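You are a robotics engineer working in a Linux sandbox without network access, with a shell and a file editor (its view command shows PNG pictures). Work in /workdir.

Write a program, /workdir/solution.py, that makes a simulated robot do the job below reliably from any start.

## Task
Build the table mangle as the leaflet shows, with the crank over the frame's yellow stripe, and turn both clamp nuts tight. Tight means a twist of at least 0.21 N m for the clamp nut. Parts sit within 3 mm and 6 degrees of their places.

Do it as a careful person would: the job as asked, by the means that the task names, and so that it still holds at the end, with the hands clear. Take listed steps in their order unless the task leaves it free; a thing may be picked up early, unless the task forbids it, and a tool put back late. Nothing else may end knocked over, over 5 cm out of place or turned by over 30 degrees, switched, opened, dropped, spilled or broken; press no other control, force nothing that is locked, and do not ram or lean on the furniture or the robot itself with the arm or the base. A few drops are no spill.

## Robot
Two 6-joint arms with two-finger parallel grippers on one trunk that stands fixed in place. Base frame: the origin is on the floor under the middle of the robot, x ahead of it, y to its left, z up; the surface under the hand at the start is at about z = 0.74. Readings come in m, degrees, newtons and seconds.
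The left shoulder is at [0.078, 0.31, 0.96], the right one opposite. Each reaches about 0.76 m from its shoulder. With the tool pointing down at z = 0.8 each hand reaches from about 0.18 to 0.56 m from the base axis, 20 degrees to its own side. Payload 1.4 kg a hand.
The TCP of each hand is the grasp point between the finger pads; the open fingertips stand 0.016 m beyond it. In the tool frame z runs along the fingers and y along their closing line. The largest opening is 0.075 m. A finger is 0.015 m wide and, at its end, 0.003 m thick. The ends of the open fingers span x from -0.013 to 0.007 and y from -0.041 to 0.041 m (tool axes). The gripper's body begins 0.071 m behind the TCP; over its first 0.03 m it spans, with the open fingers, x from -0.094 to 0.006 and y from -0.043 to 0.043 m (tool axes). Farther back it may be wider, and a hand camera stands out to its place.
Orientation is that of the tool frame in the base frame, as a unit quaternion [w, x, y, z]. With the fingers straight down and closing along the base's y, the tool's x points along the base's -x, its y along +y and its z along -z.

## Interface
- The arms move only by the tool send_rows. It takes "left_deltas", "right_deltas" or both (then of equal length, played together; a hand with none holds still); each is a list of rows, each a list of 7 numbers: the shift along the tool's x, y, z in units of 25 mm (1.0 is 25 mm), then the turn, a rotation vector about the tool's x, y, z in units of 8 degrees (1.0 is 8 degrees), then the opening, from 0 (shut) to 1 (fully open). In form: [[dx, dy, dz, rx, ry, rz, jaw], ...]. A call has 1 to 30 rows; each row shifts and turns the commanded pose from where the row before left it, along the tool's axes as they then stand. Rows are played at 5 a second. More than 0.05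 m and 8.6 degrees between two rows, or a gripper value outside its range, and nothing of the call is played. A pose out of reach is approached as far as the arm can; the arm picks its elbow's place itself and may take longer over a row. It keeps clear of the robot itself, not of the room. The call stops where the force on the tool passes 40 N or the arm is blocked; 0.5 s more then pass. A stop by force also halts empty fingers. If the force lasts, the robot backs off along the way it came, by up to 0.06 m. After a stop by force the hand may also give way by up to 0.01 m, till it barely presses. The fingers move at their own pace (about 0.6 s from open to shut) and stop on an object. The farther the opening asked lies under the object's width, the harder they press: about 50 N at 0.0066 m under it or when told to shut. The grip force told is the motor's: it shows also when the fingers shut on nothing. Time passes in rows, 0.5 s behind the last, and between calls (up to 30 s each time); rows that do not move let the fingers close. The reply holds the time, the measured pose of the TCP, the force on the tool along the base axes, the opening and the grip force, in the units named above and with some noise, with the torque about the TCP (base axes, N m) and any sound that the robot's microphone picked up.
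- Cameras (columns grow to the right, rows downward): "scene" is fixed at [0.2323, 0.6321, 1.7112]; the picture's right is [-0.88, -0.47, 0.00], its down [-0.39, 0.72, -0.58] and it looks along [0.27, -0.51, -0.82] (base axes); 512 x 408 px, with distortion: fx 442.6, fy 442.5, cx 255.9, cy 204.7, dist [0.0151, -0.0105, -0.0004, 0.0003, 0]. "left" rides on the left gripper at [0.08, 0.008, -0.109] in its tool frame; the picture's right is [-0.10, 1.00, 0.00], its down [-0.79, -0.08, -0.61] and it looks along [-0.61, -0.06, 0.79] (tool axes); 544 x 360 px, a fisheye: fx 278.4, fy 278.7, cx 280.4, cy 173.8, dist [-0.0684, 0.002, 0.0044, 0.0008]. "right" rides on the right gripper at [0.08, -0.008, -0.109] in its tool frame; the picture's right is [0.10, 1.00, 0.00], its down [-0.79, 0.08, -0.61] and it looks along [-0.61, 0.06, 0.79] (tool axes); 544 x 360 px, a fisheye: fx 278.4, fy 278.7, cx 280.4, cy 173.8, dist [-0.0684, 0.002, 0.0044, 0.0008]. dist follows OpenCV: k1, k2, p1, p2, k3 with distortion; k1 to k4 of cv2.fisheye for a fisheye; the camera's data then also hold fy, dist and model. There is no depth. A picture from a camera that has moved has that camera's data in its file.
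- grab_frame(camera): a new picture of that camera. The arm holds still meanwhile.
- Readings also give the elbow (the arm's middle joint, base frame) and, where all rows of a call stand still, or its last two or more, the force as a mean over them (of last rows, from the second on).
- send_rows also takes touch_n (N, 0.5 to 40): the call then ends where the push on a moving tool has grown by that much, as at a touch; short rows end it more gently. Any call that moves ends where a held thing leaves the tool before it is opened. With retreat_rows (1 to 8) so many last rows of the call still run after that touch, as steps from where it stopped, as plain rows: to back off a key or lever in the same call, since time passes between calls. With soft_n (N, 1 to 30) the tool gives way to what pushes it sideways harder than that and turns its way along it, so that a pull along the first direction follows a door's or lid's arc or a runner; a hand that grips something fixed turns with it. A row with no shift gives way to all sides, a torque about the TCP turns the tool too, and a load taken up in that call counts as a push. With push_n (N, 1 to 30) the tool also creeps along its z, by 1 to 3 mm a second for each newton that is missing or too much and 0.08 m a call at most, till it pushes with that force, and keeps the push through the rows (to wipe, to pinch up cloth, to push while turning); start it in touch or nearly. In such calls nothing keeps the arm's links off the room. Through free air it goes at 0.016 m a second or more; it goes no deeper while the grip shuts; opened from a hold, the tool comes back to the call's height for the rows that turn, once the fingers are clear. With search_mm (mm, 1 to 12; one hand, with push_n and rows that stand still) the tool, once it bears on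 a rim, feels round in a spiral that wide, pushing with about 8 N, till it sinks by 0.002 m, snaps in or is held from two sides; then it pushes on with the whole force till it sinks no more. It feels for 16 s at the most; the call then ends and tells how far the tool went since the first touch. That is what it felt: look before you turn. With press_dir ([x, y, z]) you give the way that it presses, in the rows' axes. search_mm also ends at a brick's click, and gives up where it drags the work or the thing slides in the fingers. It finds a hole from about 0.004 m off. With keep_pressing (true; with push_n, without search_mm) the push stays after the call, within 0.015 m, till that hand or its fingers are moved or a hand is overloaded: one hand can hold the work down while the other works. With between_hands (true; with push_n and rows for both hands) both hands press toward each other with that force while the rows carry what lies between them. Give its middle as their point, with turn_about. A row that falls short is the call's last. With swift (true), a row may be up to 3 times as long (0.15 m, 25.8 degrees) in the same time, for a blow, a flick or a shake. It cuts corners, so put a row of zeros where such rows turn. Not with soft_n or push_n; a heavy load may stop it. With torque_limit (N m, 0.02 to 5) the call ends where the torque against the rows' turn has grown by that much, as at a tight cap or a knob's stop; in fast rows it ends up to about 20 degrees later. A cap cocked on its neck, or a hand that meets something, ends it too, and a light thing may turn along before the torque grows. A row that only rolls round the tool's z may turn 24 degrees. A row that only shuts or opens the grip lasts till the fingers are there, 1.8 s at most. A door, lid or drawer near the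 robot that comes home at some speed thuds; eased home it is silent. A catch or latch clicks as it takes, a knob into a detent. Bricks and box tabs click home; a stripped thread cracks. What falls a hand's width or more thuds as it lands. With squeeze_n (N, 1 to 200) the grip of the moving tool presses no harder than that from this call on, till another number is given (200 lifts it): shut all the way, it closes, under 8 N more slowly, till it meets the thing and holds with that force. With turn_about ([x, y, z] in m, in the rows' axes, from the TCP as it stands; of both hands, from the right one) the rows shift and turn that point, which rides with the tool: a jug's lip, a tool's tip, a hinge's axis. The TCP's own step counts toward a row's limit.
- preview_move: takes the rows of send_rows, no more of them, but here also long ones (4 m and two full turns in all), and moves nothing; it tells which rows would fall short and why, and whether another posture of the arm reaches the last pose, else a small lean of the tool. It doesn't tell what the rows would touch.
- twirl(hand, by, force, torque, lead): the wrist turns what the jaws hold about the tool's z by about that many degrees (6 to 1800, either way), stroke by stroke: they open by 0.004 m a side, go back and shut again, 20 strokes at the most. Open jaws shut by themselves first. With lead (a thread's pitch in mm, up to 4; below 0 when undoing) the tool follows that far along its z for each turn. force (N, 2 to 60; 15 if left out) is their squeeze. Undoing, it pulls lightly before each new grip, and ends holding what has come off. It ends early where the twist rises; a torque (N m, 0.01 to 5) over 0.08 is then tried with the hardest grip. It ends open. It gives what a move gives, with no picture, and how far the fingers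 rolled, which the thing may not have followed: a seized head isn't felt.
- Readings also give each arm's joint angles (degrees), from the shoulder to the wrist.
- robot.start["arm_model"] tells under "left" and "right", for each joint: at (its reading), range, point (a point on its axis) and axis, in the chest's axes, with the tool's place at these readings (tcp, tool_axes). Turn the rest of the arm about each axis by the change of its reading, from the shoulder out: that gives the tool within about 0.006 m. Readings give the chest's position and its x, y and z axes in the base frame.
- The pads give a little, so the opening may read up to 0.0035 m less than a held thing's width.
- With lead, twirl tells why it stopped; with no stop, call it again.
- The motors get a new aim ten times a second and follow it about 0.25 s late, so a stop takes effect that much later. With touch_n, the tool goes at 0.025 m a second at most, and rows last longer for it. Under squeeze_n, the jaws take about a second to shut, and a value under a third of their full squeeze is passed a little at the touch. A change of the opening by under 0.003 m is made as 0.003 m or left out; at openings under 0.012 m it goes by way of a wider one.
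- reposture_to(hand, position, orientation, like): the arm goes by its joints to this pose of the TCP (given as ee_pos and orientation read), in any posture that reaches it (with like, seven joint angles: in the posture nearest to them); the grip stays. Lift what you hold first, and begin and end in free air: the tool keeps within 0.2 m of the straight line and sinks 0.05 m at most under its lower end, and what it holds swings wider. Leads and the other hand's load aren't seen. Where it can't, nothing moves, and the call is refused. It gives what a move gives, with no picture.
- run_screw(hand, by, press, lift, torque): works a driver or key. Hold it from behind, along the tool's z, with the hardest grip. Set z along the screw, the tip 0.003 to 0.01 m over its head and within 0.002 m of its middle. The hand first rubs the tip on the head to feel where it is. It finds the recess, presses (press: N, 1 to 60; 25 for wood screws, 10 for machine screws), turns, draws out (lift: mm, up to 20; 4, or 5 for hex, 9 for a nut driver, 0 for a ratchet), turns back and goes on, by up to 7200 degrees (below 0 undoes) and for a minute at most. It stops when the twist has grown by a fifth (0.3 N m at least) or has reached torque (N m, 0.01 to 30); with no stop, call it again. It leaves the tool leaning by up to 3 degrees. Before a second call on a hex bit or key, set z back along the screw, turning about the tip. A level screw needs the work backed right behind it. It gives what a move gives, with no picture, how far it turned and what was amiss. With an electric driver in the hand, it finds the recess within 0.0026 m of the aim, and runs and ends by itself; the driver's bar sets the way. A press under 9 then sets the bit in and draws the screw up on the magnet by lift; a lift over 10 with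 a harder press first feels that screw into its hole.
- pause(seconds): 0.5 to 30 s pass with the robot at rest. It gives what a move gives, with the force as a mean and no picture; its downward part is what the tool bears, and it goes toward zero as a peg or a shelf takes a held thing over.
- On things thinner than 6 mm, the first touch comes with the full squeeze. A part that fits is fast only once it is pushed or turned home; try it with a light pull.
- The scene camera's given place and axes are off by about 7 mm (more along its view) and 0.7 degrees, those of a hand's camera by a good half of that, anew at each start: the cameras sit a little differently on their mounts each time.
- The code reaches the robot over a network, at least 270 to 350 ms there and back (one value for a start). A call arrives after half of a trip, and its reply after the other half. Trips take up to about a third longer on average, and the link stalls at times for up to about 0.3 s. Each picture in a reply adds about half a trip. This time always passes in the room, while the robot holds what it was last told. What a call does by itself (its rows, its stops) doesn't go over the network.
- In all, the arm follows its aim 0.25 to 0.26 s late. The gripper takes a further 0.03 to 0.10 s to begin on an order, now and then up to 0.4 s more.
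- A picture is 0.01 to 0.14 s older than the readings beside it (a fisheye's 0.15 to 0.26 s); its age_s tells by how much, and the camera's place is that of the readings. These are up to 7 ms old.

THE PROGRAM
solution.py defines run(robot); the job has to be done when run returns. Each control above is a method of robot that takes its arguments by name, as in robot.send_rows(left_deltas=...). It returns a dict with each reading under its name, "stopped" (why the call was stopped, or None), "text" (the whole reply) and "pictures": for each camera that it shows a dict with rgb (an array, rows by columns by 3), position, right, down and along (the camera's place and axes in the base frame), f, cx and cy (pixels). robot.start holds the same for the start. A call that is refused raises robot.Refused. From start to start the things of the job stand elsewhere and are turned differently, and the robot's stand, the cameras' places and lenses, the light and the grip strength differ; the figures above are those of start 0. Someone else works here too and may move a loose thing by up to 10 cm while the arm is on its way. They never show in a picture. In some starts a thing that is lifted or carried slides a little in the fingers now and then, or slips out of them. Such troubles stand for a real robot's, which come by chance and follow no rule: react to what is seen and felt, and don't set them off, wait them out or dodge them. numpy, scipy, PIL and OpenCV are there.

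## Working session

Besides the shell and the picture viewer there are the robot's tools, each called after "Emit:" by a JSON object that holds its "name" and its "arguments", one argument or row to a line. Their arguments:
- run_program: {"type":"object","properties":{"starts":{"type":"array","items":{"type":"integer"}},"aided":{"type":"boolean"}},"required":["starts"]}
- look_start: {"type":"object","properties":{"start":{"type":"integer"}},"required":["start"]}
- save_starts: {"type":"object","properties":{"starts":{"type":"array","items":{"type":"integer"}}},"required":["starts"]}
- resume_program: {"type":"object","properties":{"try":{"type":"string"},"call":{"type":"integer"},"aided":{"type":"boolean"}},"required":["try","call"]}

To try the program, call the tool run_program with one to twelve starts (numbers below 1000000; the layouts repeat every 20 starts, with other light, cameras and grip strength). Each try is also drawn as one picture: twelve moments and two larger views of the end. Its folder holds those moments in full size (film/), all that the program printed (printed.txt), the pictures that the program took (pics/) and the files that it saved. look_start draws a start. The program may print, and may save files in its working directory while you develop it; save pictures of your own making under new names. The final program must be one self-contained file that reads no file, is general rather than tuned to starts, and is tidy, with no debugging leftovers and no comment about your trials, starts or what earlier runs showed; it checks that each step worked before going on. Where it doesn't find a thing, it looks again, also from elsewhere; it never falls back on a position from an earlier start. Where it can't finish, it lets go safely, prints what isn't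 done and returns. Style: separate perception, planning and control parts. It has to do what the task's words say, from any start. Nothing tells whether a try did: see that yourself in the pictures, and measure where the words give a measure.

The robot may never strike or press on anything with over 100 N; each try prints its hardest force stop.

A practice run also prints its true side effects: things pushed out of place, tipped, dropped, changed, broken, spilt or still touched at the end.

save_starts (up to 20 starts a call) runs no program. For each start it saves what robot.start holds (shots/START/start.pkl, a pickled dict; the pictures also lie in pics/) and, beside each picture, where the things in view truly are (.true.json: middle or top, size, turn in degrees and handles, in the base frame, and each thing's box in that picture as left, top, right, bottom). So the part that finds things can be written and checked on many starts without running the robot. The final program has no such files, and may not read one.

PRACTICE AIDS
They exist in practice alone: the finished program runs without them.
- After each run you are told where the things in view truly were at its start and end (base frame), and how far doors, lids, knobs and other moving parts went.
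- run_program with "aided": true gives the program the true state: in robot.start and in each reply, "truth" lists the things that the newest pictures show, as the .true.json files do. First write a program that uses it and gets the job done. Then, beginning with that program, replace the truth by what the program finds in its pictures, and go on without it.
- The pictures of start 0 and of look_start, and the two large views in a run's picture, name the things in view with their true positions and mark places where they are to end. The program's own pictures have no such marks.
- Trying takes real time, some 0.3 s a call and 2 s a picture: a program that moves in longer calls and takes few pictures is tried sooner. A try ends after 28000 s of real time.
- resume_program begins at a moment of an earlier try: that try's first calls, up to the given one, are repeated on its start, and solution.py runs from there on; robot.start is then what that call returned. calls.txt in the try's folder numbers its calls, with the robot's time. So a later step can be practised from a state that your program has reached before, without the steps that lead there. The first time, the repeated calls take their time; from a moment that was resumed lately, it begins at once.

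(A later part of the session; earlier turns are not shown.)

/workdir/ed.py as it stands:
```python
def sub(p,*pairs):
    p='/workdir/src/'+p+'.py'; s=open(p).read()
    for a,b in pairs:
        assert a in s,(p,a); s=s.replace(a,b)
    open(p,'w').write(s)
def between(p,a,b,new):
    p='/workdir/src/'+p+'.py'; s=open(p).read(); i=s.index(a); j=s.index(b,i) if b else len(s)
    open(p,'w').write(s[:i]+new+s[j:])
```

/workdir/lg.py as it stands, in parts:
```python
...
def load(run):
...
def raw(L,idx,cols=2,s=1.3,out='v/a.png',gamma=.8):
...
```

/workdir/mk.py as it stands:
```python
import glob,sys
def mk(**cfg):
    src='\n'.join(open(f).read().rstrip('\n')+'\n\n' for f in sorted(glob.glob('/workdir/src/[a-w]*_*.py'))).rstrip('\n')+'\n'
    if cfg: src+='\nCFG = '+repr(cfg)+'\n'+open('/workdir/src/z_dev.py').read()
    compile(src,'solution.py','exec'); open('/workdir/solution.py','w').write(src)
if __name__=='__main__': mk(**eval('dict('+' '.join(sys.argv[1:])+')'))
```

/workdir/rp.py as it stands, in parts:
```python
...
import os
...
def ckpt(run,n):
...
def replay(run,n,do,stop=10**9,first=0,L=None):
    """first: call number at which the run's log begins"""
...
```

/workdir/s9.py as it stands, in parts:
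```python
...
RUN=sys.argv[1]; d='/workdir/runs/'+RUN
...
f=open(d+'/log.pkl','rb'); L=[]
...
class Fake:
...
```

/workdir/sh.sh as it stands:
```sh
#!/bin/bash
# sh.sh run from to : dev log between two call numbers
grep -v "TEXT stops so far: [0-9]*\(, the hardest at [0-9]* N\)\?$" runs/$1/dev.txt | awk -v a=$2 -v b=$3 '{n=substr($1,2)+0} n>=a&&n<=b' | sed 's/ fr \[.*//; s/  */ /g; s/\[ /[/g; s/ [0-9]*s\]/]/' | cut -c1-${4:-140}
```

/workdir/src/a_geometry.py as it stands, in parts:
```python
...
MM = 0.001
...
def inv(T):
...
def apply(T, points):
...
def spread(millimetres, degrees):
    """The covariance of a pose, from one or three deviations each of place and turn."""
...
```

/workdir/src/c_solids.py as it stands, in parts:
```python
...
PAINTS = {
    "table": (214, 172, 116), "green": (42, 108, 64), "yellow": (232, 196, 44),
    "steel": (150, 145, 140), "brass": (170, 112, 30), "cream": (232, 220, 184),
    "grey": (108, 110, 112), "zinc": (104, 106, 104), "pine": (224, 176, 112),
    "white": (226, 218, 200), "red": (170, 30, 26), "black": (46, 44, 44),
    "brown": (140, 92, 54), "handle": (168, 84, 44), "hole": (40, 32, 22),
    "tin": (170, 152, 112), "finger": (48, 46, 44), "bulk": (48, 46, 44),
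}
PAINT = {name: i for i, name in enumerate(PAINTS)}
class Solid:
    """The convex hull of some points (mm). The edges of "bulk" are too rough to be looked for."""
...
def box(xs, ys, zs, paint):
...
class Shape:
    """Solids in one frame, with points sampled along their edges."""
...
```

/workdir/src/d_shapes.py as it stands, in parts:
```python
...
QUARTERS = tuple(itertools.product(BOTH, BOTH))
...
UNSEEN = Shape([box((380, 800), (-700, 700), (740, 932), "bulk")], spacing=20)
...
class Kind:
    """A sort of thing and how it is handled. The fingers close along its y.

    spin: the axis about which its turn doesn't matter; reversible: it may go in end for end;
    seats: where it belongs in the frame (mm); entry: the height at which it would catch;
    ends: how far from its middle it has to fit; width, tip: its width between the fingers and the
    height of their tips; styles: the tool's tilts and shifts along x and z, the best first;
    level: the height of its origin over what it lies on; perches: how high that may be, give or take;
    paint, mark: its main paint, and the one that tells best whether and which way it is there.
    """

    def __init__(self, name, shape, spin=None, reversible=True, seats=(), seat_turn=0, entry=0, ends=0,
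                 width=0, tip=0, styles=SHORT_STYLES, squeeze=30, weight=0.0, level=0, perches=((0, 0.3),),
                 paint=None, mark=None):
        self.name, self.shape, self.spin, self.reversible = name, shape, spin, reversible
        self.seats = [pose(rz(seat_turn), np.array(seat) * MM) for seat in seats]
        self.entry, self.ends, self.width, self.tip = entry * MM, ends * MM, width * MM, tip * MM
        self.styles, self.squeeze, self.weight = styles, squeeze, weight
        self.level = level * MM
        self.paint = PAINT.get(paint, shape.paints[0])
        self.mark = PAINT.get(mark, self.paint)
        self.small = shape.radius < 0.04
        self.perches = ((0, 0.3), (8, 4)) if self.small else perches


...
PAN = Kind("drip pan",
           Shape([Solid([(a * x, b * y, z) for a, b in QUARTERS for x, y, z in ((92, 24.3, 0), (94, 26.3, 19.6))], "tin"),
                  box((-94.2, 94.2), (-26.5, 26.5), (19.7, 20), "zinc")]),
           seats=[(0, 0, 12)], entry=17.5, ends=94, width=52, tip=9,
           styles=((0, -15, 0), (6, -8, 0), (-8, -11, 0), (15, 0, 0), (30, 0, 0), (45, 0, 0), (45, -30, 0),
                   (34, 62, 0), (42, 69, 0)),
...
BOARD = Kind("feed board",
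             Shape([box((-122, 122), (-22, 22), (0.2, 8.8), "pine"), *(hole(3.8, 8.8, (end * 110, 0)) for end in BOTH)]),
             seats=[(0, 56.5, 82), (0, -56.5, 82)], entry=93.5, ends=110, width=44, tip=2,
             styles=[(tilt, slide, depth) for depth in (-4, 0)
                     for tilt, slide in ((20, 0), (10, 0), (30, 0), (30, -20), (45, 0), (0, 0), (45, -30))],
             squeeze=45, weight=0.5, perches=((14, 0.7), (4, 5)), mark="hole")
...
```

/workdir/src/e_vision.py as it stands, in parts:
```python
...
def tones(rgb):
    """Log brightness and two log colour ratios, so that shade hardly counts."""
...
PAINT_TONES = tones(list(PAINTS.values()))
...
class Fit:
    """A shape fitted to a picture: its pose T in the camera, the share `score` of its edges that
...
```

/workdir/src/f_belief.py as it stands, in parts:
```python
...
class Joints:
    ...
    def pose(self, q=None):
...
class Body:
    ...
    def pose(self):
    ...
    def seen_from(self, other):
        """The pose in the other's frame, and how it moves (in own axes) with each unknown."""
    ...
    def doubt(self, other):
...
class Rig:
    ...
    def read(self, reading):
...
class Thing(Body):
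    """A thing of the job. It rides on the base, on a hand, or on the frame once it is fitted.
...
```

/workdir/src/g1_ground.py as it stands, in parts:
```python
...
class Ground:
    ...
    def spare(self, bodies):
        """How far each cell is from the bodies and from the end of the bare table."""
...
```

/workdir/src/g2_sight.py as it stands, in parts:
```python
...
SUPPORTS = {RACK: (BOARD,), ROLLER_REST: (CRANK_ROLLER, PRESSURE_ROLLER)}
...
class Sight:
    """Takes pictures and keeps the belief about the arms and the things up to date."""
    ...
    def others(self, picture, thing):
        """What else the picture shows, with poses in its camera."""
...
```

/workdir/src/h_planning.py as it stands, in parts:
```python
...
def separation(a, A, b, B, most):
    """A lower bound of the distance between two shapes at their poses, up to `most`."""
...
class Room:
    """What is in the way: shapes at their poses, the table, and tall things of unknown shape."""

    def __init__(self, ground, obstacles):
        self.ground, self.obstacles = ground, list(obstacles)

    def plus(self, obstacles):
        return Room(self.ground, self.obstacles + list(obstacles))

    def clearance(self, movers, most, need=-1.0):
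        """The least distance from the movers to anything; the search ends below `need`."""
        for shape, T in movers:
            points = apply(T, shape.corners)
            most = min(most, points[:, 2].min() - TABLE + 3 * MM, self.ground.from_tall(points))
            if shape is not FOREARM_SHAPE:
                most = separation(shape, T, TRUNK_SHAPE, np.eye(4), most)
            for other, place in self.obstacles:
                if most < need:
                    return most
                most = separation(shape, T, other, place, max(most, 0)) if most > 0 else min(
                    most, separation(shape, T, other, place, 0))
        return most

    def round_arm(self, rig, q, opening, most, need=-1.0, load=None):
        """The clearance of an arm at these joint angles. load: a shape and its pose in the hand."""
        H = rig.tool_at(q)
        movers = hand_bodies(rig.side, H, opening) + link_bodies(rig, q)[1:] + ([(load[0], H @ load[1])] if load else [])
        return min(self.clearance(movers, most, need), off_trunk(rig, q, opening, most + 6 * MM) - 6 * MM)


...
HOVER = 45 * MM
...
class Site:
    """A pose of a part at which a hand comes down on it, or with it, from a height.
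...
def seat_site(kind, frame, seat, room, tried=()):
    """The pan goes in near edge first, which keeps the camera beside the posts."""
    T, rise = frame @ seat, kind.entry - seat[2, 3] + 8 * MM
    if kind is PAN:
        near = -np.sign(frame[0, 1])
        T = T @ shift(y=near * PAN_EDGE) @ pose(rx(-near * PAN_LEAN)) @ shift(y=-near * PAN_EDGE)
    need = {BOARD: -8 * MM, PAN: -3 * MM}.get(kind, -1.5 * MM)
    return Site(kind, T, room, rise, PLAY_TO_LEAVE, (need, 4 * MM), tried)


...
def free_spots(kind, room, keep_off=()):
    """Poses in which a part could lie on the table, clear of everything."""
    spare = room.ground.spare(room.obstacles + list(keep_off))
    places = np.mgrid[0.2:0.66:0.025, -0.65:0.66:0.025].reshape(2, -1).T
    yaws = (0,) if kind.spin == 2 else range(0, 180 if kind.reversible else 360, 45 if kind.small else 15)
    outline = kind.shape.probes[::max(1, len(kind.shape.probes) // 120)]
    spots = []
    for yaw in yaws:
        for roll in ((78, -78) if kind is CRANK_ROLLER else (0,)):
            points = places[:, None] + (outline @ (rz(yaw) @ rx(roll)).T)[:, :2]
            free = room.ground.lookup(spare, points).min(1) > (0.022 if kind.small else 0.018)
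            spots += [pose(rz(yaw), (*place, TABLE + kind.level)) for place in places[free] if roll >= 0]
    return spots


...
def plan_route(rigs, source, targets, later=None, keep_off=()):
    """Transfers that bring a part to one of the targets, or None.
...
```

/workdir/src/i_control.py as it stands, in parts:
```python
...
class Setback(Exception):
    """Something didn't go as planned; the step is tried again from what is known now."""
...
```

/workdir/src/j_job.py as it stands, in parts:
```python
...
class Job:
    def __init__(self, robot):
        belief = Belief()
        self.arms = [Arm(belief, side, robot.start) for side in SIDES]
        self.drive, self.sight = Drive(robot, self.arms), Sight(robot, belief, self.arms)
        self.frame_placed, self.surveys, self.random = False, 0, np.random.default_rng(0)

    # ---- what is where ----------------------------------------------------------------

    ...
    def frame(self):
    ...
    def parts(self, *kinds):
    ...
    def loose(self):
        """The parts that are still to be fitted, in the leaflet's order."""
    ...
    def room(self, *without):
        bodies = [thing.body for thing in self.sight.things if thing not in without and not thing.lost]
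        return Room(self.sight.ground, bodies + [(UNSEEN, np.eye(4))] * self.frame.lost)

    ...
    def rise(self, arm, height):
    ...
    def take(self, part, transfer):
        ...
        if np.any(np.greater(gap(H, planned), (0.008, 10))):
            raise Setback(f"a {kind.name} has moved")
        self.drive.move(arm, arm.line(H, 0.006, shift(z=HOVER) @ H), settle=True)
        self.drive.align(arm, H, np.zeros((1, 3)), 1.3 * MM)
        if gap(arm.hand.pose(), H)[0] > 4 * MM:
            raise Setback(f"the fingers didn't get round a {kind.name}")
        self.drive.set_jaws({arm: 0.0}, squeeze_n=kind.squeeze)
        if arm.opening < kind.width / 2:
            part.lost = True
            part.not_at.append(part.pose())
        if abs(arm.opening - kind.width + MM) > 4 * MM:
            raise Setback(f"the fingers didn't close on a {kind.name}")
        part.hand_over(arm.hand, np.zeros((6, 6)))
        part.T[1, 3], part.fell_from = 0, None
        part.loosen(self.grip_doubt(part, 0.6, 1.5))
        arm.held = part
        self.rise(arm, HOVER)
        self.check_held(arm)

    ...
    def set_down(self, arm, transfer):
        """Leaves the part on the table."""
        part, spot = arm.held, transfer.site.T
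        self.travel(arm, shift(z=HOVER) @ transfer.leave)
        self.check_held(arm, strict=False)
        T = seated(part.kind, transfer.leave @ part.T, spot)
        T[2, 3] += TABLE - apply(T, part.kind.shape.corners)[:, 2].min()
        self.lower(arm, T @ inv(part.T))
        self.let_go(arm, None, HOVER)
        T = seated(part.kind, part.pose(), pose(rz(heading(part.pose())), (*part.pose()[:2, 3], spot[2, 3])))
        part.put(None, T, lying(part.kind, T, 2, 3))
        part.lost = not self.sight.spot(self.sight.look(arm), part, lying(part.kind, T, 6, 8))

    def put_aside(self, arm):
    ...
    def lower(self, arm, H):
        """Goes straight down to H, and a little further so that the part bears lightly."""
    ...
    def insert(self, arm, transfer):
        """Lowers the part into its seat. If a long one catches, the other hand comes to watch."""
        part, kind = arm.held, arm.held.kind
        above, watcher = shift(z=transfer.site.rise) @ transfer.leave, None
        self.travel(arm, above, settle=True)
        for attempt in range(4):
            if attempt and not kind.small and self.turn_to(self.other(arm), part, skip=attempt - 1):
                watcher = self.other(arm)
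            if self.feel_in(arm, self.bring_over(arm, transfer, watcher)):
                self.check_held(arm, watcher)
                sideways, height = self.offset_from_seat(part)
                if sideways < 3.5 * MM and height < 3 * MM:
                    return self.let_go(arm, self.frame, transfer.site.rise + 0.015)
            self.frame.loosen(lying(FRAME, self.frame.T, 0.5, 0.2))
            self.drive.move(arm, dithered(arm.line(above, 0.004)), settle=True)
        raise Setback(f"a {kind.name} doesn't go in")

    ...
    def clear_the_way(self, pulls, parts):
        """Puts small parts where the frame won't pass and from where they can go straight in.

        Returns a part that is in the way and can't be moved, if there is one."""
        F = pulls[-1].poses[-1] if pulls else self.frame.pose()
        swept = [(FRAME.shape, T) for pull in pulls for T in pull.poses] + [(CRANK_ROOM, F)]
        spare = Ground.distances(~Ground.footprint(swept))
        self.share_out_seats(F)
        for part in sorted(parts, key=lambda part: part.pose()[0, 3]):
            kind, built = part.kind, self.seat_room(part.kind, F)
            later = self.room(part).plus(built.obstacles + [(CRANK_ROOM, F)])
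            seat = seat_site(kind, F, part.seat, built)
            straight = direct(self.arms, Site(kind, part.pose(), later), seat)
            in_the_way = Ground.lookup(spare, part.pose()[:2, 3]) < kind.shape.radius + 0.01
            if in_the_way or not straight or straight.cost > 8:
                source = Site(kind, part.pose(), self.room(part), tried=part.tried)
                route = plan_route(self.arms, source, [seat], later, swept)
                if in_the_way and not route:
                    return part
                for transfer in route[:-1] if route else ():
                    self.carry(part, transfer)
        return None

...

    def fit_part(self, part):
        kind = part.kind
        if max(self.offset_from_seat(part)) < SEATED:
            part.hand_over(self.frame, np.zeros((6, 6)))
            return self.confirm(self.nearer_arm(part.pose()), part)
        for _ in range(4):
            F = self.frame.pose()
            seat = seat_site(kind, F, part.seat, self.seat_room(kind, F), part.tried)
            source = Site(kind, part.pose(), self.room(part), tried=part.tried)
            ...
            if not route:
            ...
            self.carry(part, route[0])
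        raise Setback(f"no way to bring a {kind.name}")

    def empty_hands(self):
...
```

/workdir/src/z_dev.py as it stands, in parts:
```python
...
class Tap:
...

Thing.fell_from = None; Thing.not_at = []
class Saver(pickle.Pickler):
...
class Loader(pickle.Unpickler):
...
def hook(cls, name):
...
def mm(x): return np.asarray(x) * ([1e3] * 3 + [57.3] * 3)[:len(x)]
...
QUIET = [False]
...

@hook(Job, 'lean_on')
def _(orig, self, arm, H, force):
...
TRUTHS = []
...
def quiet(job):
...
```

```bash
cd /workdir; cat > s10.py <<'E'
# s10.py run : rim width scores on the pan pictures of a run
exec(open('/workdir/s9.py').read().split('orig_spot')[0])
PAINTS['rim']=(140,142,140); PAINT['rim']=len(PAINT); PAINT_TONES=tones(list(PAINTS.values()))
def shape(w,paint):
    return Shape([Solid([(a * x, b * y, z) for a, b in QUARTERS for x, y, z in ((92, 24.3, 0), (94, 26.3, 19.6))], "tin"),
        box((-94.2, 94.2), (-26.5, 26.5), (19.7, 20), paint), box((-94.2+w, 94.2-w), (-26.5+w, 26.5-w), (19.9, 20.05), "zinc")])
orig_spot=Sight.spot; W=(1.5,2,2.5,3,3.5); SH=[PAN.shape]+[shape(w,'rim') for w in W]; N=[0]
def spot(self,picture,thing,wider=None):
    if thing.kind is PAN and not QUIET[0]:
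        cam=picture.rig.camera; T=thing.seen_from(cam)[0]; cov=thing.doubt(cam)+spread(3,2); o=self.others(picture,thing)
        tr=[t for t in TAP.truth if t['name']=='drip pan']
        fits=[Fit(picture,s,T,cov,o) for s in SH]
        e=[np.linalg.norm(apply(cam.pose()@f.T,PAN.shape.middle)-tr[0]['centre'])*1e3 if tr else 0 for f in fits]
        print(RUN[9:],TAP.n,' '.join(f'{f.score:.2f}' for f in fits),'|',' '.join(f'{x:4.1f}' for x in e)); N[0]+=1
        if N[0]>=6: raise End
    return orig_spot(self,picture,thing,wider)
Sight.spot=spot
n=int([l for l in open(d+'/dev.txt') if '===== fit_part' in l][0].split()[0][1:])
TAP=Tap(Fake(n)); TAP.n=n; job=Loader(open(f'{d}/ck{n}.pkl','rb')).load(); job.frame_placed=True
sys.stdout,out=sys.stdout,sys.stdout
try:
    while job.loose()[0].kind is PAN: quiet(job)
except End: pass
E
for r in 48 43 32 34 35 36 38 39; do echo 039_start$r; done | xargs -P2 -n1 python s10.py 2>&1 | grep -v SETBACK | sort -k1,1n -k2,2n > /tmp/a.txt; cat /tmp/a.txt; awk '{for(i=3;i<=15;i++)s[i]+=$i} END{for(i=3;i<=15;i++)printf "%.2f ",s[i]/NR}' /tmp/a.txt
```

```text
32 120 0.49 0.29 0.45 0.74 0.65 0.39 |  4.0  7.3  3.8  2.6  3.8  6.6
32 124 0.67 0.34 0.39 0.66 0.69 0.48 |  1.5  6.4  4.0  3.0  2.7  5.0
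32 129 0.63 0.43 0.46 0.67 0.49 0.39 |  2.8  3.9  4.9  3.1  3.0  3.2
32 140 0.43 0.33 0.38 0.51 0.48 0.34 |  6.1  3.0  2.9  2.6  3.5  8.5
32 140 0.43 0.33 0.38 0.51 0.48 0.34 |  6.1  3.0  2.9  2.6  3.5  8.5
34 146 0.38 0.33 0.49 0.75 0.64 0.40 |  4.9  6.0  3.1  2.2  3.8  6.3
34 151 0.67 0.32 0.35 0.73 0.53 0.40 |  2.3  5.4  3.9  2.1  4.5  6.5
34 156 0.76 0.34 0.62 0.69 0.45 0.39 |  2.2  5.7  3.8  1.8  2.6  4.9
34 167 0.30 0.32 0.34 0.58 0.48 0.41 |  2.9  3.4  8.8  1.5  1.6  6.9
34 167 0.30 0.32 0.34 0.58 0.48 0.41 |  2.9  3.4  8.8  1.5  1.6  6.9
35 149 0.74 0.25 0.41 0.71 0.65 0.40 |  2.7 10.5  6.9  2.9  3.8  7.1
35 153 0.73 0.27 0.31 0.64 0.55 0.38 |  4.0 11.8 10.7  6.1  4.3  5.4
35 158 0.72 0.13 0.28 0.74 0.52 0.39 |  3.2  4.5  2.6  2.6  4.2  6.3
35 169 0.44 0.33 0.31 0.40 0.49 0.43 |  1.9  3.5  3.5  2.2  7.8  3.2
35 169 0.44 0.33 0.31 0.40 0.49 0.43 |  1.9  3.5  3.5  2.2  7.8  3.2
36 146 0.45 0.33 0.41 0.66 0.74 0.43 |  1.9 12.3  8.8  5.8  4.5  6.6
36 152 0.70 0.33 0.36 0.62 0.60 0.36 |  4.4 11.3  8.4  5.3  4.0  4.8
36 154 0.71 0.35 0.35 0.60 0.65 0.39 |  2.4  7.6  8.8  5.2  2.4  2.3
36 159 0.74 0.29 0.41 0.69 0.73 0.42 |  3.6 10.4  7.8  4.3  3.1  6.3
36 161 0.75 0.28 0.39 0.71 0.71 0.41 |  2.5 13.1  7.7  3.4  3.0  6.7
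36 165 0.57 0.35 0.44 0.72 0.65 0.45 |  5.5  7.9  5.0  3.3  3.4  5.0
38 128 0.45 0.37 0.35 0.60 0.44 0.37 |  0.8 10.3  7.2  9.6 11.4  4.7
38 132 0.76 0.32 0.50 0.71 0.50 0.42 |  2.1  3.6  2.1  1.8  2.5  3.7
38 134 0.75 0.38 0.42 0.66 0.53 0.44 |  4.6  3.6  3.3  4.1  5.4  6.9
38 139 0.60 0.31 0.39 0.63 0.69 0.41 |  6.2  5.5  4.1  3.2  5.1  8.1
38 141 0.38 0.28 0.41 0.68 0.69 0.43 |  3.5  6.4  5.0  4.8  6.3  8.7
38 146 0.64 0.34 0.23 0.54 0.59 0.46 |  3.9  3.9  2.6  3.3  5.1  8.7
39 191 0.50 0.32 0.44 0.74 0.73 0.40 |  3.1  7.5  2.5  1.0  3.6  7.5
39 195 0.71 0.29 0.41 0.69 0.65 0.40 |  3.5  5.0  2.3  2.3  4.6  7.1
39 200 0.77 0.36 0.67 0.70 0.41 0.37 |  2.4  6.0  3.6  4.1  3.5  5.6
39 211 0.40 0.31 0.39 0.48 0.52 0.43 |  3.3  3.6  4.8  2.0  2.5  6.5
39 211 0.40 0.31 0.39 0.48 0.52 0.43 |  3.3  3.6  4.8  2.0  2.5  6.5
43 120 0.58 0.34 0.42 0.56 0.58 0.36 |  2.4  8.7  5.8  6.7  4.2  6.3
43 124 0.75 0.43 0.44 0.69 0.48 0.34 |  2.3  1.8  1.9  1.8  3.3  4.8
43 126 0.73 0.34 0.42 0.70 0.49 0.37 |  1.1  4.3  3.2  1.5  1.3  3.0
43 131 0.58 0.36 0.41 0.32 0.66 0.44 |  3.6  5.4  2.5  3.2  2.5  4.9
43 133 0.59 0.25 0.43 0.72 0.65 0.44 |  3.8  9.9  3.0  1.3  3.2  5.8
43 139 0.39 0.33 0.27 0.56 0.14 0.20 |  3.6  4.6  2.8  2.3  6.4  5.4
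48 119 0.50 0.27 0.42 0.69 0.56 0.35 |  9.1  7.4  8.4  9.6 12.4 14.9
48 121 0.55 0.31 0.45 0.65 0.60 0.35 | 10.3  7.9 11.4  7.5 10.0 12.4
48 126 0.62 0.28 0.41 0.56 0.57 0.36 | 12.5 11.1 10.9  8.5 10.1 11.4
48 128 0.62 0.37 0.36 0.55 0.66 0.40 | 13.5 13.8 10.9  8.1  8.6  9.3
48 133 0.65 0.25 0.36 0.62 0.69 0.38 | 12.4  8.0  7.9  6.5  8.1 10.6
48 135 0.63 0.26 0.40 0.71 0.64 0.38 | 10.4  6.8  5.8  6.7  9.8 12.4
0.58 0.32 0.40 0.63 0.57 0.39 0.00 4.35 6.65 5.40 3.82 4.80 6.71 
```

```bash
cd /workdir; cat > e2.py <<'E'
from ed import *
sub('c_solids',('''    "tin": (170, 152, 112), "finger"''','''    "tin": (170, 152, 112), "rim": (140, 142, 140), "finger"'''))
sub('d_shapes',
('''                  box((-94.2, 94.2), (-26.5, 26.5), (19.7, 20), "zinc")]),''',
 '''                  box((-94.2, 94.2), (-26.5, 26.5), (19.7, 20), "rim"),
                  box((-91.6, 91.6), (-23.9, 23.9), (19.9, 20.05), "zinc")]),'''),
('''entry: the height at which it would catch;
''','''entry: the height at which it would catch;
    drop: how high over its seat it may be let go;
'''),
('''seat_turn=0, entry=0, ends=0,
''','''seat_turn=0, entry=0, drop=3, ends=0,
'''),
('''        self.entry, self.ends, self.width, self.tip = entry * MM, ends * MM, width * MM, tip * MM
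''','''        self.entry, self.drop, self.ends = entry * MM, drop * MM, ends * MM
        self.width, self.tip, self.level = width * MM, tip * MM, level * MM
'''),
('''        self.level = level * MM
''',''),
('entry=93.5, ends=110','entry=93.5, drop=8.5, ends=110'))
sub('h_planning',('need = {BOARD: -8 * MM,','need = {BOARD: -5.5 * MM,'))
sub('j_job',('if sideways < 3.5 * MM and height < 3 * MM:','if sideways < 3.5 * MM and height < kind.drop:'))
E
python e2.py; python mk.py "do='print(job.build())'" >/dev/null
cat > s11.py <<'E'
# s11.py run ck : replay from a checkpoint with the current code, print the dev log
exec(open('/workdir/rp.py').read())
import sys
run,n=sys.argv[1],int(sys.argv[2]); stop=int(sys.argv[3]) if len(sys.argv)>3 else 10**9
def say(*a):
    s=' '.join(map(str,a))
    if not s.startswith('TEXT'): print(TAP.n,' '.join(s.split(' fr [')[0].split())[:150])
def go(job):
    job.frame_placed=True
    while quiet(job): pass
replay(run,n,go,stop)
E
python s11.py 039_start48 116 140
```

```text
116 ===== fit_part drip pan
116 offset [553.4 -12.1] ends [358.8 -31.6 -12.1] [ 509.6 -215.9 -12.2]
116 take drip pan left (6, -8, 0) cost 6.8
119 spot l drip pan False sc 0.25 n 535 su 3.7 mo [-0.6 -1.3 0.8 -0.1 0.5 -0.8] / sc 0.70 n 542 su 4.2 mo [-0.5 -1.2 7.9 -0.4 0.2 0. ] err [1. 4.3 0.1]
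119 look_around left drip pan
119 turn_to left drip pan
121 spot l drip pan True sc 0.43 n 468 su 5.0 mo [-6.5 -0.7 1.4 -0.2 0.8 -0.2] / sc 0.70 n 465 su 3.6 mo [-0.1 -0. 6.9 -0.3 0.1 -0.1] err [0.9 4.1 4.3]
125 SETBACK something holds the left hand up
125 ===== fit_part drip pan
125 offset [553.1 -7.8] ends [358.8 -31.5 -8. ] [ 509.3 -215.7 -7.8]
125 take drip pan left (6, -8, 0) cost 10.3
125 SETBACK a move was refused:
125 ===== fit_part drip pan
125 offset [553.1 -7.8] ends [358.8 -31.5 -8. ] [ 509.3 -215.7 -7.8]
125 ===== carry drip pan left (15, 0, 0) cost 1.9
125 take drip pan left (15, 0, 0) cost 1.9
127 spot l drip pan False sc 0.04 n 183 su 4.7 mo [-0.1 -7.4 0.7 -0.1 0.1 0.6] / sc 0.00 n 0 su 0.0 err [215.9 -49.9 -39.7]
127 look_around left drip pan
127 turn_to left drip pan
```

```bash
cd /workdir; ./sh.sh 039_start43 117 235 125 | grep -v "spot . frame\|turn_to\|offset\|align\|jaws\|let_go" | head -70
```

```text
[117] ===== fit_part drip pan
[117] ===== carry drip pan left (30, 0, 0) cost 2.1
[117] take drip pan left (30, 0, 0) cost 2.1
[120] spot l drip pan True sc 0.73 n 219 su 3.3 mo [3.4 0.7 2.4 0.1 -0.5 -0.2] err [-0.9 0.4 0.1]
[124] spot l drip pan True sc 0.75 n 281 su 0.6 err [-0.5 -0. 2.1]
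[124] set_down left left (30, 0, 0) cost 2.1
[126] spot l drip pan True sc 0.72 n 282 su 0.9 err [-0.8 -0.1 -0.7]
[131] spot l drip pan True sc 0.40 n 217 su 1.7 / sc 0.42 n 215 su 1.2 err [3. -1.8 -9. ]
[131] take drip pan left (0, -15, 0) cost 1.2
[133] spot l drip pan True sc 0.39 n 479 su 7.0 mo [1.8 2.5 -0.5 0.2 0.9 -1.7] / sc 0.41 n 470 su 3.3 mo [4.7 3.5 -2.5 -0.4 1
[139] spot l drip pan True sc 0.39 n 321 su 0.7 / sc 0.48 n 295 su 2.2 mo [-2.4 -1.4 8.4 -1.7 2.7 1.6] err [-0.5 3.3 -10.6]
[139] lay_in left left (0, -15, 0) cost 1.2
[143] spot l drip pan False sc 0.18 n 327 su 2.0 / sc 0.39 n 273 su 3.2 mo [-5.4 -0.6 11.4 -3.9 5.7 0.8] err [5.9 -4.5 -11.5]
[143] SETBACK a drip pan has shifted in the fingers
[143] put_aside left
[143] set_down left left (0, -15, 0) cost 0.7
[146] spot l drip pan True sc 0.39 n 320 su 0.2 / sc 0.57 n 342 su 2.1 mo [-3.1 -1.7 7.2 -1.6 5.8 0.8] err [0.9 2.5 -4.9]
[151] spot l drip pan True sc 0.36 n 394 su 2.2 / sc 0.46 n 462 su 1.7 mo [4.5 4. -2.8 -0.3 0.1 -1.5] err [1.9 7.6 -12.2]
[151] ===== fit_part drip pan
[151] take drip pan left (6, -8, 0) cost 2.3
[153] spot l drip pan True sc 0.38 n 349 su 3.4 mo [-0.6 -1.5 -0.4 -0.2 0.2 0. ] / sc 0.36 n 348 su 1.2 err [2.4 7.1 -12.3]
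[158] spot l drip pan True sc 0.39 n 285 su 1.5 / sc 0.19 n 355 su 2.5 err [1.2 5.9 -11.6]
[158] lay_in left left (6, -8, 0) cost 2.3
[162] spot l drip pan False sc 0.22 n 288 su 0.8 / sc 0.07 n 389 su 2.6 err [6.3 -7.3 -11.7]
[164] rest [-3.5 -0.7 -2.1] [-4. -0.8 -2.4]
[165] lean [16.4 -6.2 30.5] [(array([6.8, -10.1, 42. ]), 2, 26)]
[166] lean [-7.1 -8.1 25. ] [(array([-8.2, -13.9, 38. ]), 0, 25)]
[167] lean [16.3 -7.9 28.1] [(array([7.8, -12.1, 39. ]), 0, 25)]
[167] SETBACK the drip pan doesn't go in
[167] put_aside left
[167] set_down left left (6, -8, 0) cost 0.5
[170] spot l drip pan True sc 0.13 n 286 su 0.2 / sc 0.41 n 282 su 2.1 mo [-1.9 -1.6 8.3 -1.3 0.7 0.8] err [1.2 5. -3.7]
[175] spot l drip pan True sc 0.33 n 346 su 2.1 / sc 0.08 n 410 su 2.9 err [1.6 3.2 -10.5]
[175] ===== fit_part drip pan
[175] take drip pan left (0, -15, 0) cost 5.1
[177] spot l drip pan True sc 0.44 n 462 su 3.1 mo [1.7 -0.5 -1.8 -0.2 0.7 0.2] / sc 0.43 n 459 su 2.3 err [2.1 4.7 -11.3]
[181] spot l drip pan True sc 0.42 n 339 su 0.8 / sc 0.56 n 322 su 3.1 mo [-4. -0.6 11.6 -2.2 5.4 0.6] err [0.2 1.5 1.3]
[181] lay_in left left (0, -15, 0) cost 5.1
[185] spot l drip pan True sc 0.41 n 332 su 0.9 / sc 0.71 n 280 su 0.6 mo [-2.4 -0.2 -0.1 -0.7 -0. 0. ] err [1.3 -1.2 -1. ]
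[187] rest [-0.3 -0.5 3.3] [-0.2 -0.5 4. ]
[188] lean [9.5 -1. 36.5] [(array([8. , -0.1, 38. ]), -1, 29)]
[189] lean [-13. -0.7 34.8] [(array([-8. , -1.9, 37. ]), 0, 30)]
[190] lean [9.7 -0.8 36.2] [(array([8. , -0.1, 38. ]), -1, 29)]
[190] SETBACK the drip pan doesn't go in
[190] put_aside left
[190] set_down left left (0, -15, 0) cost 0.7
[193] spot l drip pan True sc 0.59 n 272 su 1.9 err [-1.3 0.5 0.7]
[198] spot l drip pan True sc 0.34 n 366 su 1.8 / sc 0.36 n 498 su 2.4 err [2.5 -1.6 -8.5]
[198] ===== fit_part drip pan
[198] take drip pan left (6, -8, 0) cost 6.3
[200] spot l drip pan True sc 0.36 n 346 su 2.8 / sc 0.38 n 345 su 1.5 err [2.4 -1.6 -8.1]
[205] spot l drip pan True sc 0.16 n 346 su 4.0 mo [1.1 -0.7 1.6 -0.6 4.9 2.3] / sc 0.64 n 327 su 2.3 mo [-1.1 0.1 8.9 -0. 5.
[205] lay_in left left (6, -8, 0) cost 6.3
[209] spot l drip pan True sc 0.64 n 335 su 0.7 err [1.2 -0.7 0.3]
[212] rest [-3.6 2. 5.4] [-6.6 1.9 7.1]
[213] lean [8.5 -7.3 38.8] [(array([6.9, -6.1, 40. ]), 1, 26)]
[214] lean [-12.9 -0.7 33.2] [(array([-8. , -1.9, 35. ]), 0, 27)]
[215] lean [-5.5 -1.6 33.8] [(array([-8. , 0.1, 35. ]), 2, 26)]
[217] lean [-7.4 -4.5 33.6] [(array([-8. , -1.9, 35. ]), -2, 28)]
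[218] lean [-7.4 -6.5 33.2] [(array([-8.1, -2.9, 35. ]), -2, 27)]
[219] lean [-7.6 -8. 32.1] [(array([-8.1, -2.9, 35. ]), -2, 28)]
[223] spot l drip pan True sc 0.66 n 138 su 2.8 err [0.1 -6.5 -6.4]
[225] spot l drip pan True sc 0.19 n 323 su 6.2 mo [-7.7 3.8 -1.7 0.1 0.3 -1.8] / sc 0.67 n 271 su 2.3 mo [-6.6 4.7 3. 4.5 0.
[227] spot l drip pan True sc 0.34 n 239 su 6.1 mo [-6.1 1.7 2.8 0.1 0.6 -3.6] / sc 0.49 n 250 su 2.9 mo [-7. 1.9 6.8 6.4 1. 
[227] spot l drip pan True sc 0.34 n 239 su 6.1 mo [-6.1 1.7 2.8 0.1 0.6 -3.6] / sc 0.49 n 250 su 2.9 mo [-7. 1.9 6.8 6.4 1. 
[227] SETBACK a drip pan doesn't sit in its place
[227] ===== fit_part drip pan
[227] take drip pan right (42, 69, 0) cost 13.7
[231] spot r drip pan True sc 0.65 n 127 su 2.0 err [0.5 -0.9 1.2]
```

```bash
cd /workdir; cat > t10.py <<'E'
exec(open('rp.py').read())
L=load('039_start43')
for i in (126,131,133,151,175,198):
    print(i,[(t['name'][:9],t['centre'],t['yaw'],t.get('tilt')) for t in L[i][2]['truth'] if t['name']=='drip pan'])
c=[t for t in L[131][2]['truth'] if t['name']=='drip pan'][0]['centre']
print([(t['name'],t['centre'],t.get('size')) for t in L[133][2]['truth']+L[131][2]['truth'] if np.linalg.norm(np.subtract(t['centre'],c))<.2])
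raw(L,[126,131,151,198],2,1.2)
E
python t10.py
```

```text
126 [('drip pan', [0.472, 0.503, 0.798], -105.0, 0)]
131 [('drip pan', [0.478, 0.508, 0.76], -105.0, 6)]
133 [('drip pan', [0.478, 0.508, 0.76], -105.0, 6)]
151 [('drip pan', [0.474, 0.503, 0.76], -106.0, 6)]
175 [('drip pan', [0.474, 0.5, 0.761], -105.0, 7)]
198 [('drip pan', [0.477, 0.504, 0.76], -105.0, 6)]
[('pressure roller', [0.661, 0.553, 0.76], [0.24, 0.04, 0.04]), ('drip pan', [0.478, 0.508, 0.76], [0.189, 0.053, 0.02]), ('bearing block', [0.376, 0.374, 0.754], [0.026, 0.034, 0.027]), ('rubber spring', [0.469, 0.435, 0.749], [0.019, 0.018, 0.017]), ('clamp nut', [0.401, 0.5, 0.747], [0.03, 0.029, 0.015]), ('pressure roller', [0.661, 0.553, 0.76], [0.24, 0.04, 0.04]), ('drip pan', [0.478, 0.508, 0.76], [0.189, 0.053, 0.02]), ('bearing block', [0.376, 0.374, 0.754], [0.026, 0.034, 0.027]), ('rubber spring', [0.469, 0.435, 0.749], [0.019, 0.018, 0.017]), ('clamp nut', [0.401, 0.5, 0.747], [0.03, 0.029, 0.015])]
```

View /workdir/v/a.png

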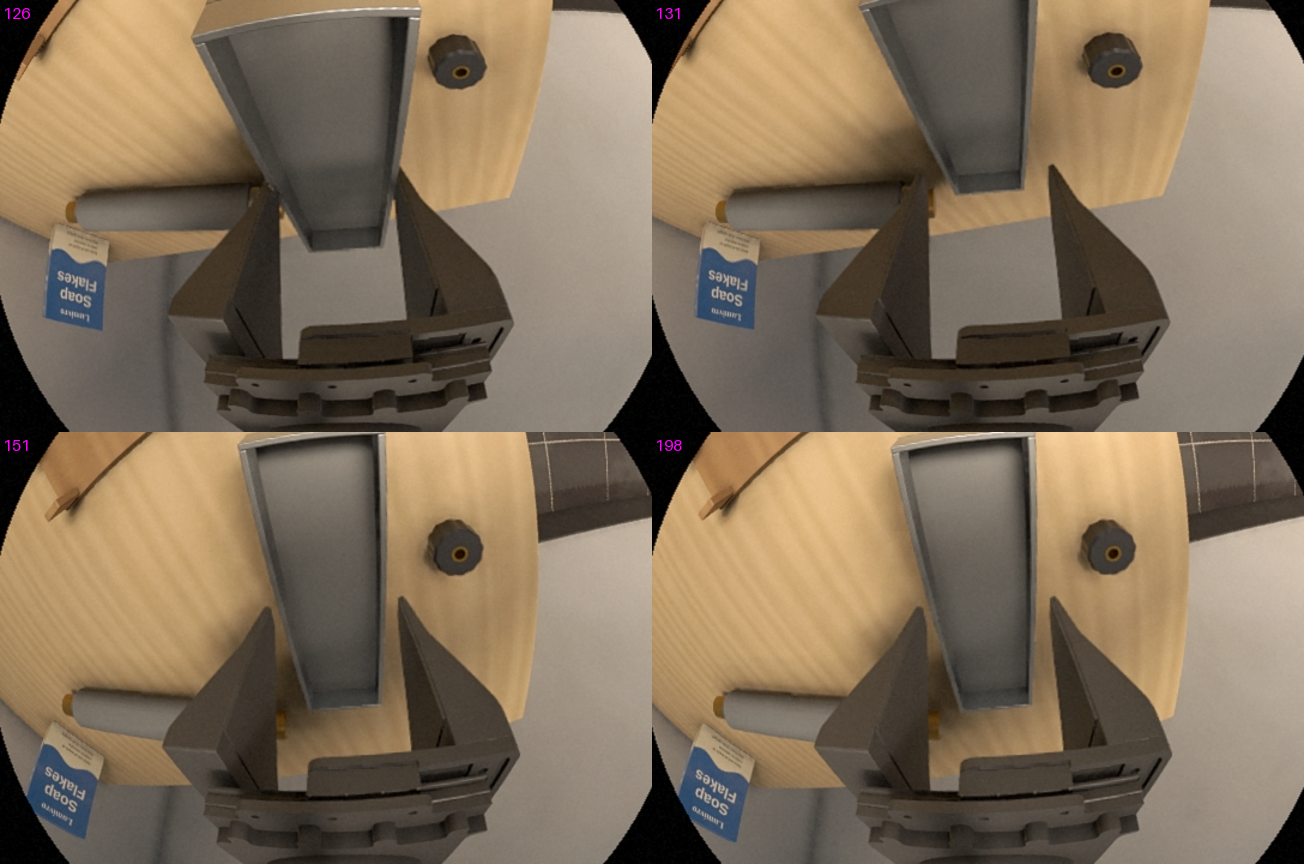

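```bash
cd /workdir; cat > t10.py <<'E'
exec(open('rp.py').read())
L=load('039_start43'); TAP=None
job=ckpt('039_start43',117)
print([(t.kind.name,mm(t.pose()[:3,3])) for t in job.sight.things if t.kind.small])
last=None
for i,(n,kw,r) in enumerate(L[:420]):
    for t in r.get('truth') or []:
        if t['name']=='rubber spring':
            k=tuple(np.round(t['centre'][:2],2))
            if k not in (last or []): print(i,t['centre'],end='; '); last=(last or [])+[k]
E
python t10.py; echo; ./sh.sh 039_start43 0 117 400 | grep "stock\|carry\|SETB"; ./sh.sh 039_start43 235 600 300 | grep "stock\|SETB"
```

```text
[('rubber spring', array([402.7, 450.2, 740. ])), ('rubber spring', array([ 675.5, -119.2,  740. ])), ('clamp nut', array([401.4, 500.1, 740.1])), ('clamp nut', array([ 404.1, -526.1,  740.1])), ('bearing block', array([376.3, 374.4, 740. ])), ('bearing block', array([376.5, 224.1, 740.1]))]
0 [0.672, -0.119, 0.748]; 0 [0.449, -0.021, 0.748]; 62 [0.406, 0.445, 0.8]; 64 [0.402, 0.451, 0.749]; 82 [0.469, 0.434, 0.748]; 130 [0.469, 0.435, 0.749]; 379 [0.463, 0.43, 0.786]; 381 [0.446, 0.121, 0.959]; 382 [0.433, 0.126, 0.917]; 384 [0.436, 0.126, 0.911]; 404 [0.425, -0.097, 0.955]; 406 [0.435, -0.092, 0.917]; 410 [0.434, -0.093, 0.907]; 
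[24] stock frame 0.94/0.68 2,2 | top 1.32/0.84 2,1 | drip 1.40/0.78 5,0 | press 0.97/0.75 6,-0 | crank 1.09/0.79 2,-2 | rubbe 1.15/1.08,0.42 1,1 | rubbe 1.09/0.42,0.39 5,1 | clamp 1.13/1.12 2,1 | clamp 1.12/ 2,1 | feed 1.44/0.53 2,1 | feed 1.01/0.45,0.27 2,0 | beari 1.08/0.90 0,0 | beari 0.90/ 1,1 | ribbe 0.85/0.59 1,0 | rolle 0.93/ 2,0
[24] ===== carry bearing block left (15, 0, 0) cost 0.9
[39] ===== carry bearing block left (15, 0, 0) cost 1.0
[54] ===== carry rubber spring left (15, 0, 0) cost 0.4
[68] ===== carry clamp nut left (15, 0, 0) cost 0.5
[81] ===== carry clamp nut right (15, 0, 0) cost 0.7
[117] ===== carry drip pan left (30, 0, 0) cost 2.1
[358] SETBACK a rubber spring isn't where it was
[373] stock rubbe 1.23/ 2,1
```

```bash
cd /workdir; cat > e3.py <<'E'
from ed import *
sub('h_planning',
('''    """What is in the way: shapes at their poses, the table, and tall things of unknown shape."""

    def __init__(self, ground, obstacles):
        self.ground, self.obstacles = ground, list(obstacles)

    def plus(self, obstacles):
        return Room(self.ground, self.obstacles + list(obstacles))
''','''    """What is in the way: shapes at their poses, the table, and tall things of unknown shape.

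    taken: places that have turned out to be no good for setting something down."""

    def __init__(self, ground, obstacles, taken=()):
        self.ground, self.obstacles, self.taken = ground, list(obstacles), list(taken)

    def plus(self, obstacles):
        return Room(self.ground, self.obstacles + list(obstacles), self.taken)
'''),
('spare = room.ground.spare(room.obstacles + list(keep_off))','spare = room.ground.spare(room.obstacles + room.taken + list(keep_off))'))
sub('j_job',
('''        self.frame_placed, self.surveys, self.random = False, 0, np.random.default_rng(0)
''','''        self.frame_placed, self.surveys, self.random = False, 0, np.random.default_rng(0)
        self.taken = []
'''),
("bodies + [(UNSEEN, np.eye(4))] * self.frame.lost)","bodies + [(UNSEEN, np.eye(4))] * self.frame.lost, self.taken)"),
('''        self.lower(arm, T @ inv(part.T))
''','''        self.lower(arm, T @ inv(part.T))
        if part.pose()[2, 3] - T[2, 3] > 6 * MM and len(self.taken) < 6:
            self.taken.append((part.kind.shape, T))
            self.rise(arm, HOVER)
            raise Setback(f"something lies where a {part.kind.name} was to be set down")
'''),
('''            source = Site(kind, part.pose(), self.room(part), tried=part.tried)
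            if separation(*part.body, *self.frame.body, 0.01) < 4 * MM:
                source.needs = seat.needs
            route = plan_route(self.arms, source, [seat])
            if not route:
                break
''','''            route = next(filter(None, (plan_route(self.arms, source, [seat]) for source in self.sources(part))), None)
            if not route:
                break
'''),
('''    def fit_part(self, part):
''','''    def sources(self, part):
        """Sites for taking a part, with less and less room for the hand."""
        beside_frame = separation(*part.body, *self.frame.body, 0.01) < 4 * MM
        if not beside_frame:
            yield Site(part.kind, part.pose(), self.room(part), tried=part.tried)
        for without, needs in (((), (0, 1.5)), (self.parts(*SUPPORTS), (-3, 0)))[beside_frame:]:
            yield Site(part.kind, part.pose(), self.room(part, *without), needs=np.array(needs) * MM, tried=part.tried)

    def fit_part(self, part):
'''),
('''        raise Setback(f"no way to bring a {kind.name}")
''','''        part.lost = True
        raise Setback(f"no way to bring a {kind.name}")
'''))
sub('z_dev',("Thing.fell_from = None;","Job.taken = []; Room.taken = []; Thing.fell_from = None;"),
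("@hook(Job, 'lean_on')","""@hook(Job, 'lower')
def _(orig, self, arm, H):
    orig(self, arm, H); say('  lower', mm(arm.hand.pose()[:3, 3] - H[:3, 3]))

@hook(Job, 'lean_on')"""))
E
python e3.py; python mk.py "do='print(job.build())'" >/dev/null
cat > s12.py <<'E'
# s12.py run stop: replay from the start with the current code
exec(open('/workdir/rp.py').read())
import sys
run,stop=sys.argv[1],int(sys.argv[2])
def say(*a):
    s=' '.join(map(str,a))
    if not s.startswith('TEXT'): print(TAP.n,' '.join(s.split(' fr [')[0].split())[:(400 if 'stock' in s else 150)])
L=load(run); fake=Fake(L,0); fake.stop=stop; TAP=Tap(fake); TRUTHS.extend(TAP.truth); job=Job(TAP)
try:
    while quiet(job): pass
except End: pass
E
python s12.py 039_start48 122 | grep "stock\|spot\|SETB" | cut -c1-330
```

```text
26 stock frame 1.01/0.76 2,2 | top 1.37/0.71 1,0 | drip 1.12/0.59 4,0 | press 1.18/0.47 2,2 | crank 1.08/0.77 3,3 | rubbe 1.19/1.14,0.27 1,1 | rubbe 1.14/0.34,0.27 0,1 | clamp 1.14/1.09 1,1 | clamp 1.09/ 0,1 | feed 1.75/1.42,0.34 0,0 | feed 1.43/ 0,-0 | beari 0.89/0.88 1,1 | beari 0.89/ 3,1 | ribbe 0.85/0.66 0,-0 | rolle 0.77/? 
29 spot l bearing block True sc 0.55 n 102 su 3.6 mo [ 4.2 -1. 0. 0. -0. -0.2] / sc 0.58 n 97 su 0.9 err [-1.1 1. 0.8]
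33 spot l bearing block True sc 0.54 n 92 su 0.7 / sc 0.57 n 99 su 0.7 err [0.5 0.2 1.2]
35 spot l frame True sc 0.51 n 457 su 3.1 mo [-1.5 -0.6 1.4 -0.3 -0.4 -0.1] / sc 0.48 n 459 su 2.7 err [ 0.4 -0.9 -0.1]
35 spot l bearing block True sc 0.46 n 91 su 0.7 / sc 0.46 n 100 su 2.3 err [-2.5 1.2 1.9]
40 spot l frame True sc 0.53 n 406 su 2.3 / sc 0.51 n 404 su 1.6 err [ 0.4 -0.8 -0. ]
40 spot l bearing block True sc 0.51 n 108 su 1.2 / sc 0.51 n 109 su 0.6 err [-1.7 0.8 -0.4]
44 spot l frame True sc 0.56 n 1118 su 3.5 mo [ 1.3 -1.9 2.2 -0.4 -0.4 0.3] / sc 0.56 n 1117 su 3.4 mo [ 1.4 -1.8 2.2 -0.4 -0.4 0.3] err [ 1.1 -0.8 -0. ]
48 spot r frame True sc 0.57 n 1010 su 3.6 mo [-0.2 -5.6 -0.9 -0.5 -0.2 0. ] / sc 0.56 n 1014 su 2.8 err [ 1.3 -0.6 -0. ]
60 spot l frame True sc 0.72 n 497 su 3.0 mo [ 2.3 0.9 1.9 0.2 -0.2 0.2] err [1.7 0.4 0. ]
63 spot l bearing block False sc 0.03 n 99 su 0.5 / sc 0.04 n 107 su 4.1 mo [-19.8 -15.4 0.1 0. 0. -2.2] err [39.3 64.1 -0.5]
65 spot l bearing block False sc 0.04 n 100 su 0.1 / sc 0.07 n 81 su 4.9 mo [-32.4 -22.7 0.1 0. -0. 3.7] err [39.3 64.1 -0.5]
67 spot l frame True sc 0.67 n 649 su 3.9 mo [ 1.8 0.8 1.6 0.3 -0.2 0.2] / sc 0.68 n 653 su 3.5 mo [ 1.8 0.8 1.7 0.3 -0.2 0.2] err [1.5 1. 0.1]
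67 spot l bearing block False sc 0.02 n 74 su 0.2 / sc 0.05 n 70 su 3.4 mo [-25.3 -8.8 0. -0. 0. 6.6] err [39.4 64.1 -0.5]
67 SETBACK a bearing block isn't where it was
69 spot l frame True sc 0.48 n 411 su 2.5 / sc 0.48 n 416 su 1.0 err [1.5 0.5 0.1]
71 spot l frame True sc 0.48 n 270 su 4.2 mo [-1.2 -0.3 -0.6 0.6 0.4 0.4] / sc 0.52 n 271 su 2.7 err [ 6.8 -0.3 0. ]
74 spot r frame True sc 0.71 n 259 su 5.5 mo [-0.1 7.7 -1.3 0.1 -0. -1.7] / sc 0.71 n 261 su 1.3 err [-0.6 -1.3 -0. ]
76 spot r frame True sc 0.74 n 227 su 3.3 mo [ 0.6 -5.7 1.4 -0.3 -0.4 -0.4] err [ 1.9 -1.5 -0. ]
78 stock beari 0.00/0.33,0.27? LOST
83 spot l frame True sc 0.69 n 518 su 3.5 mo [ 2.7 0.1 0.1 0.4 -0.2 0.3] / sc 0.69 n 515 su 2.5 err [ 1. -0.3 0.1]
83 stock beari 1.00/ 0,-0
85 spot l bearing block True sc 0.60 n 100 su 1.2 err [ 0.4 -0. -0.3]
89 spot l bearing block True sc 0.57 n 90 su 0.7 err [0.1 0.2 0.2]
91 spot l bearing block True sc 0.60 n 93 su 1.0 err [-1.4 5.2 3.8]
96 spot l bearing block True sc 0.56 n 103 su 1.3 err [-0.2 4.9 -0.4]
119 spot l drip pan True sc 0.21 n 532 su 6.0 mo [ 2.8 -4.7 5.7 -0.2 -0.1 0.1] / sc 0.71 n 542 su 3.5 mo [-2.3 -4.7 6.5 -0.2 0.2 0.1] err [0.3 5.3 4.3]
120 SETBACK a move was refused:
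```

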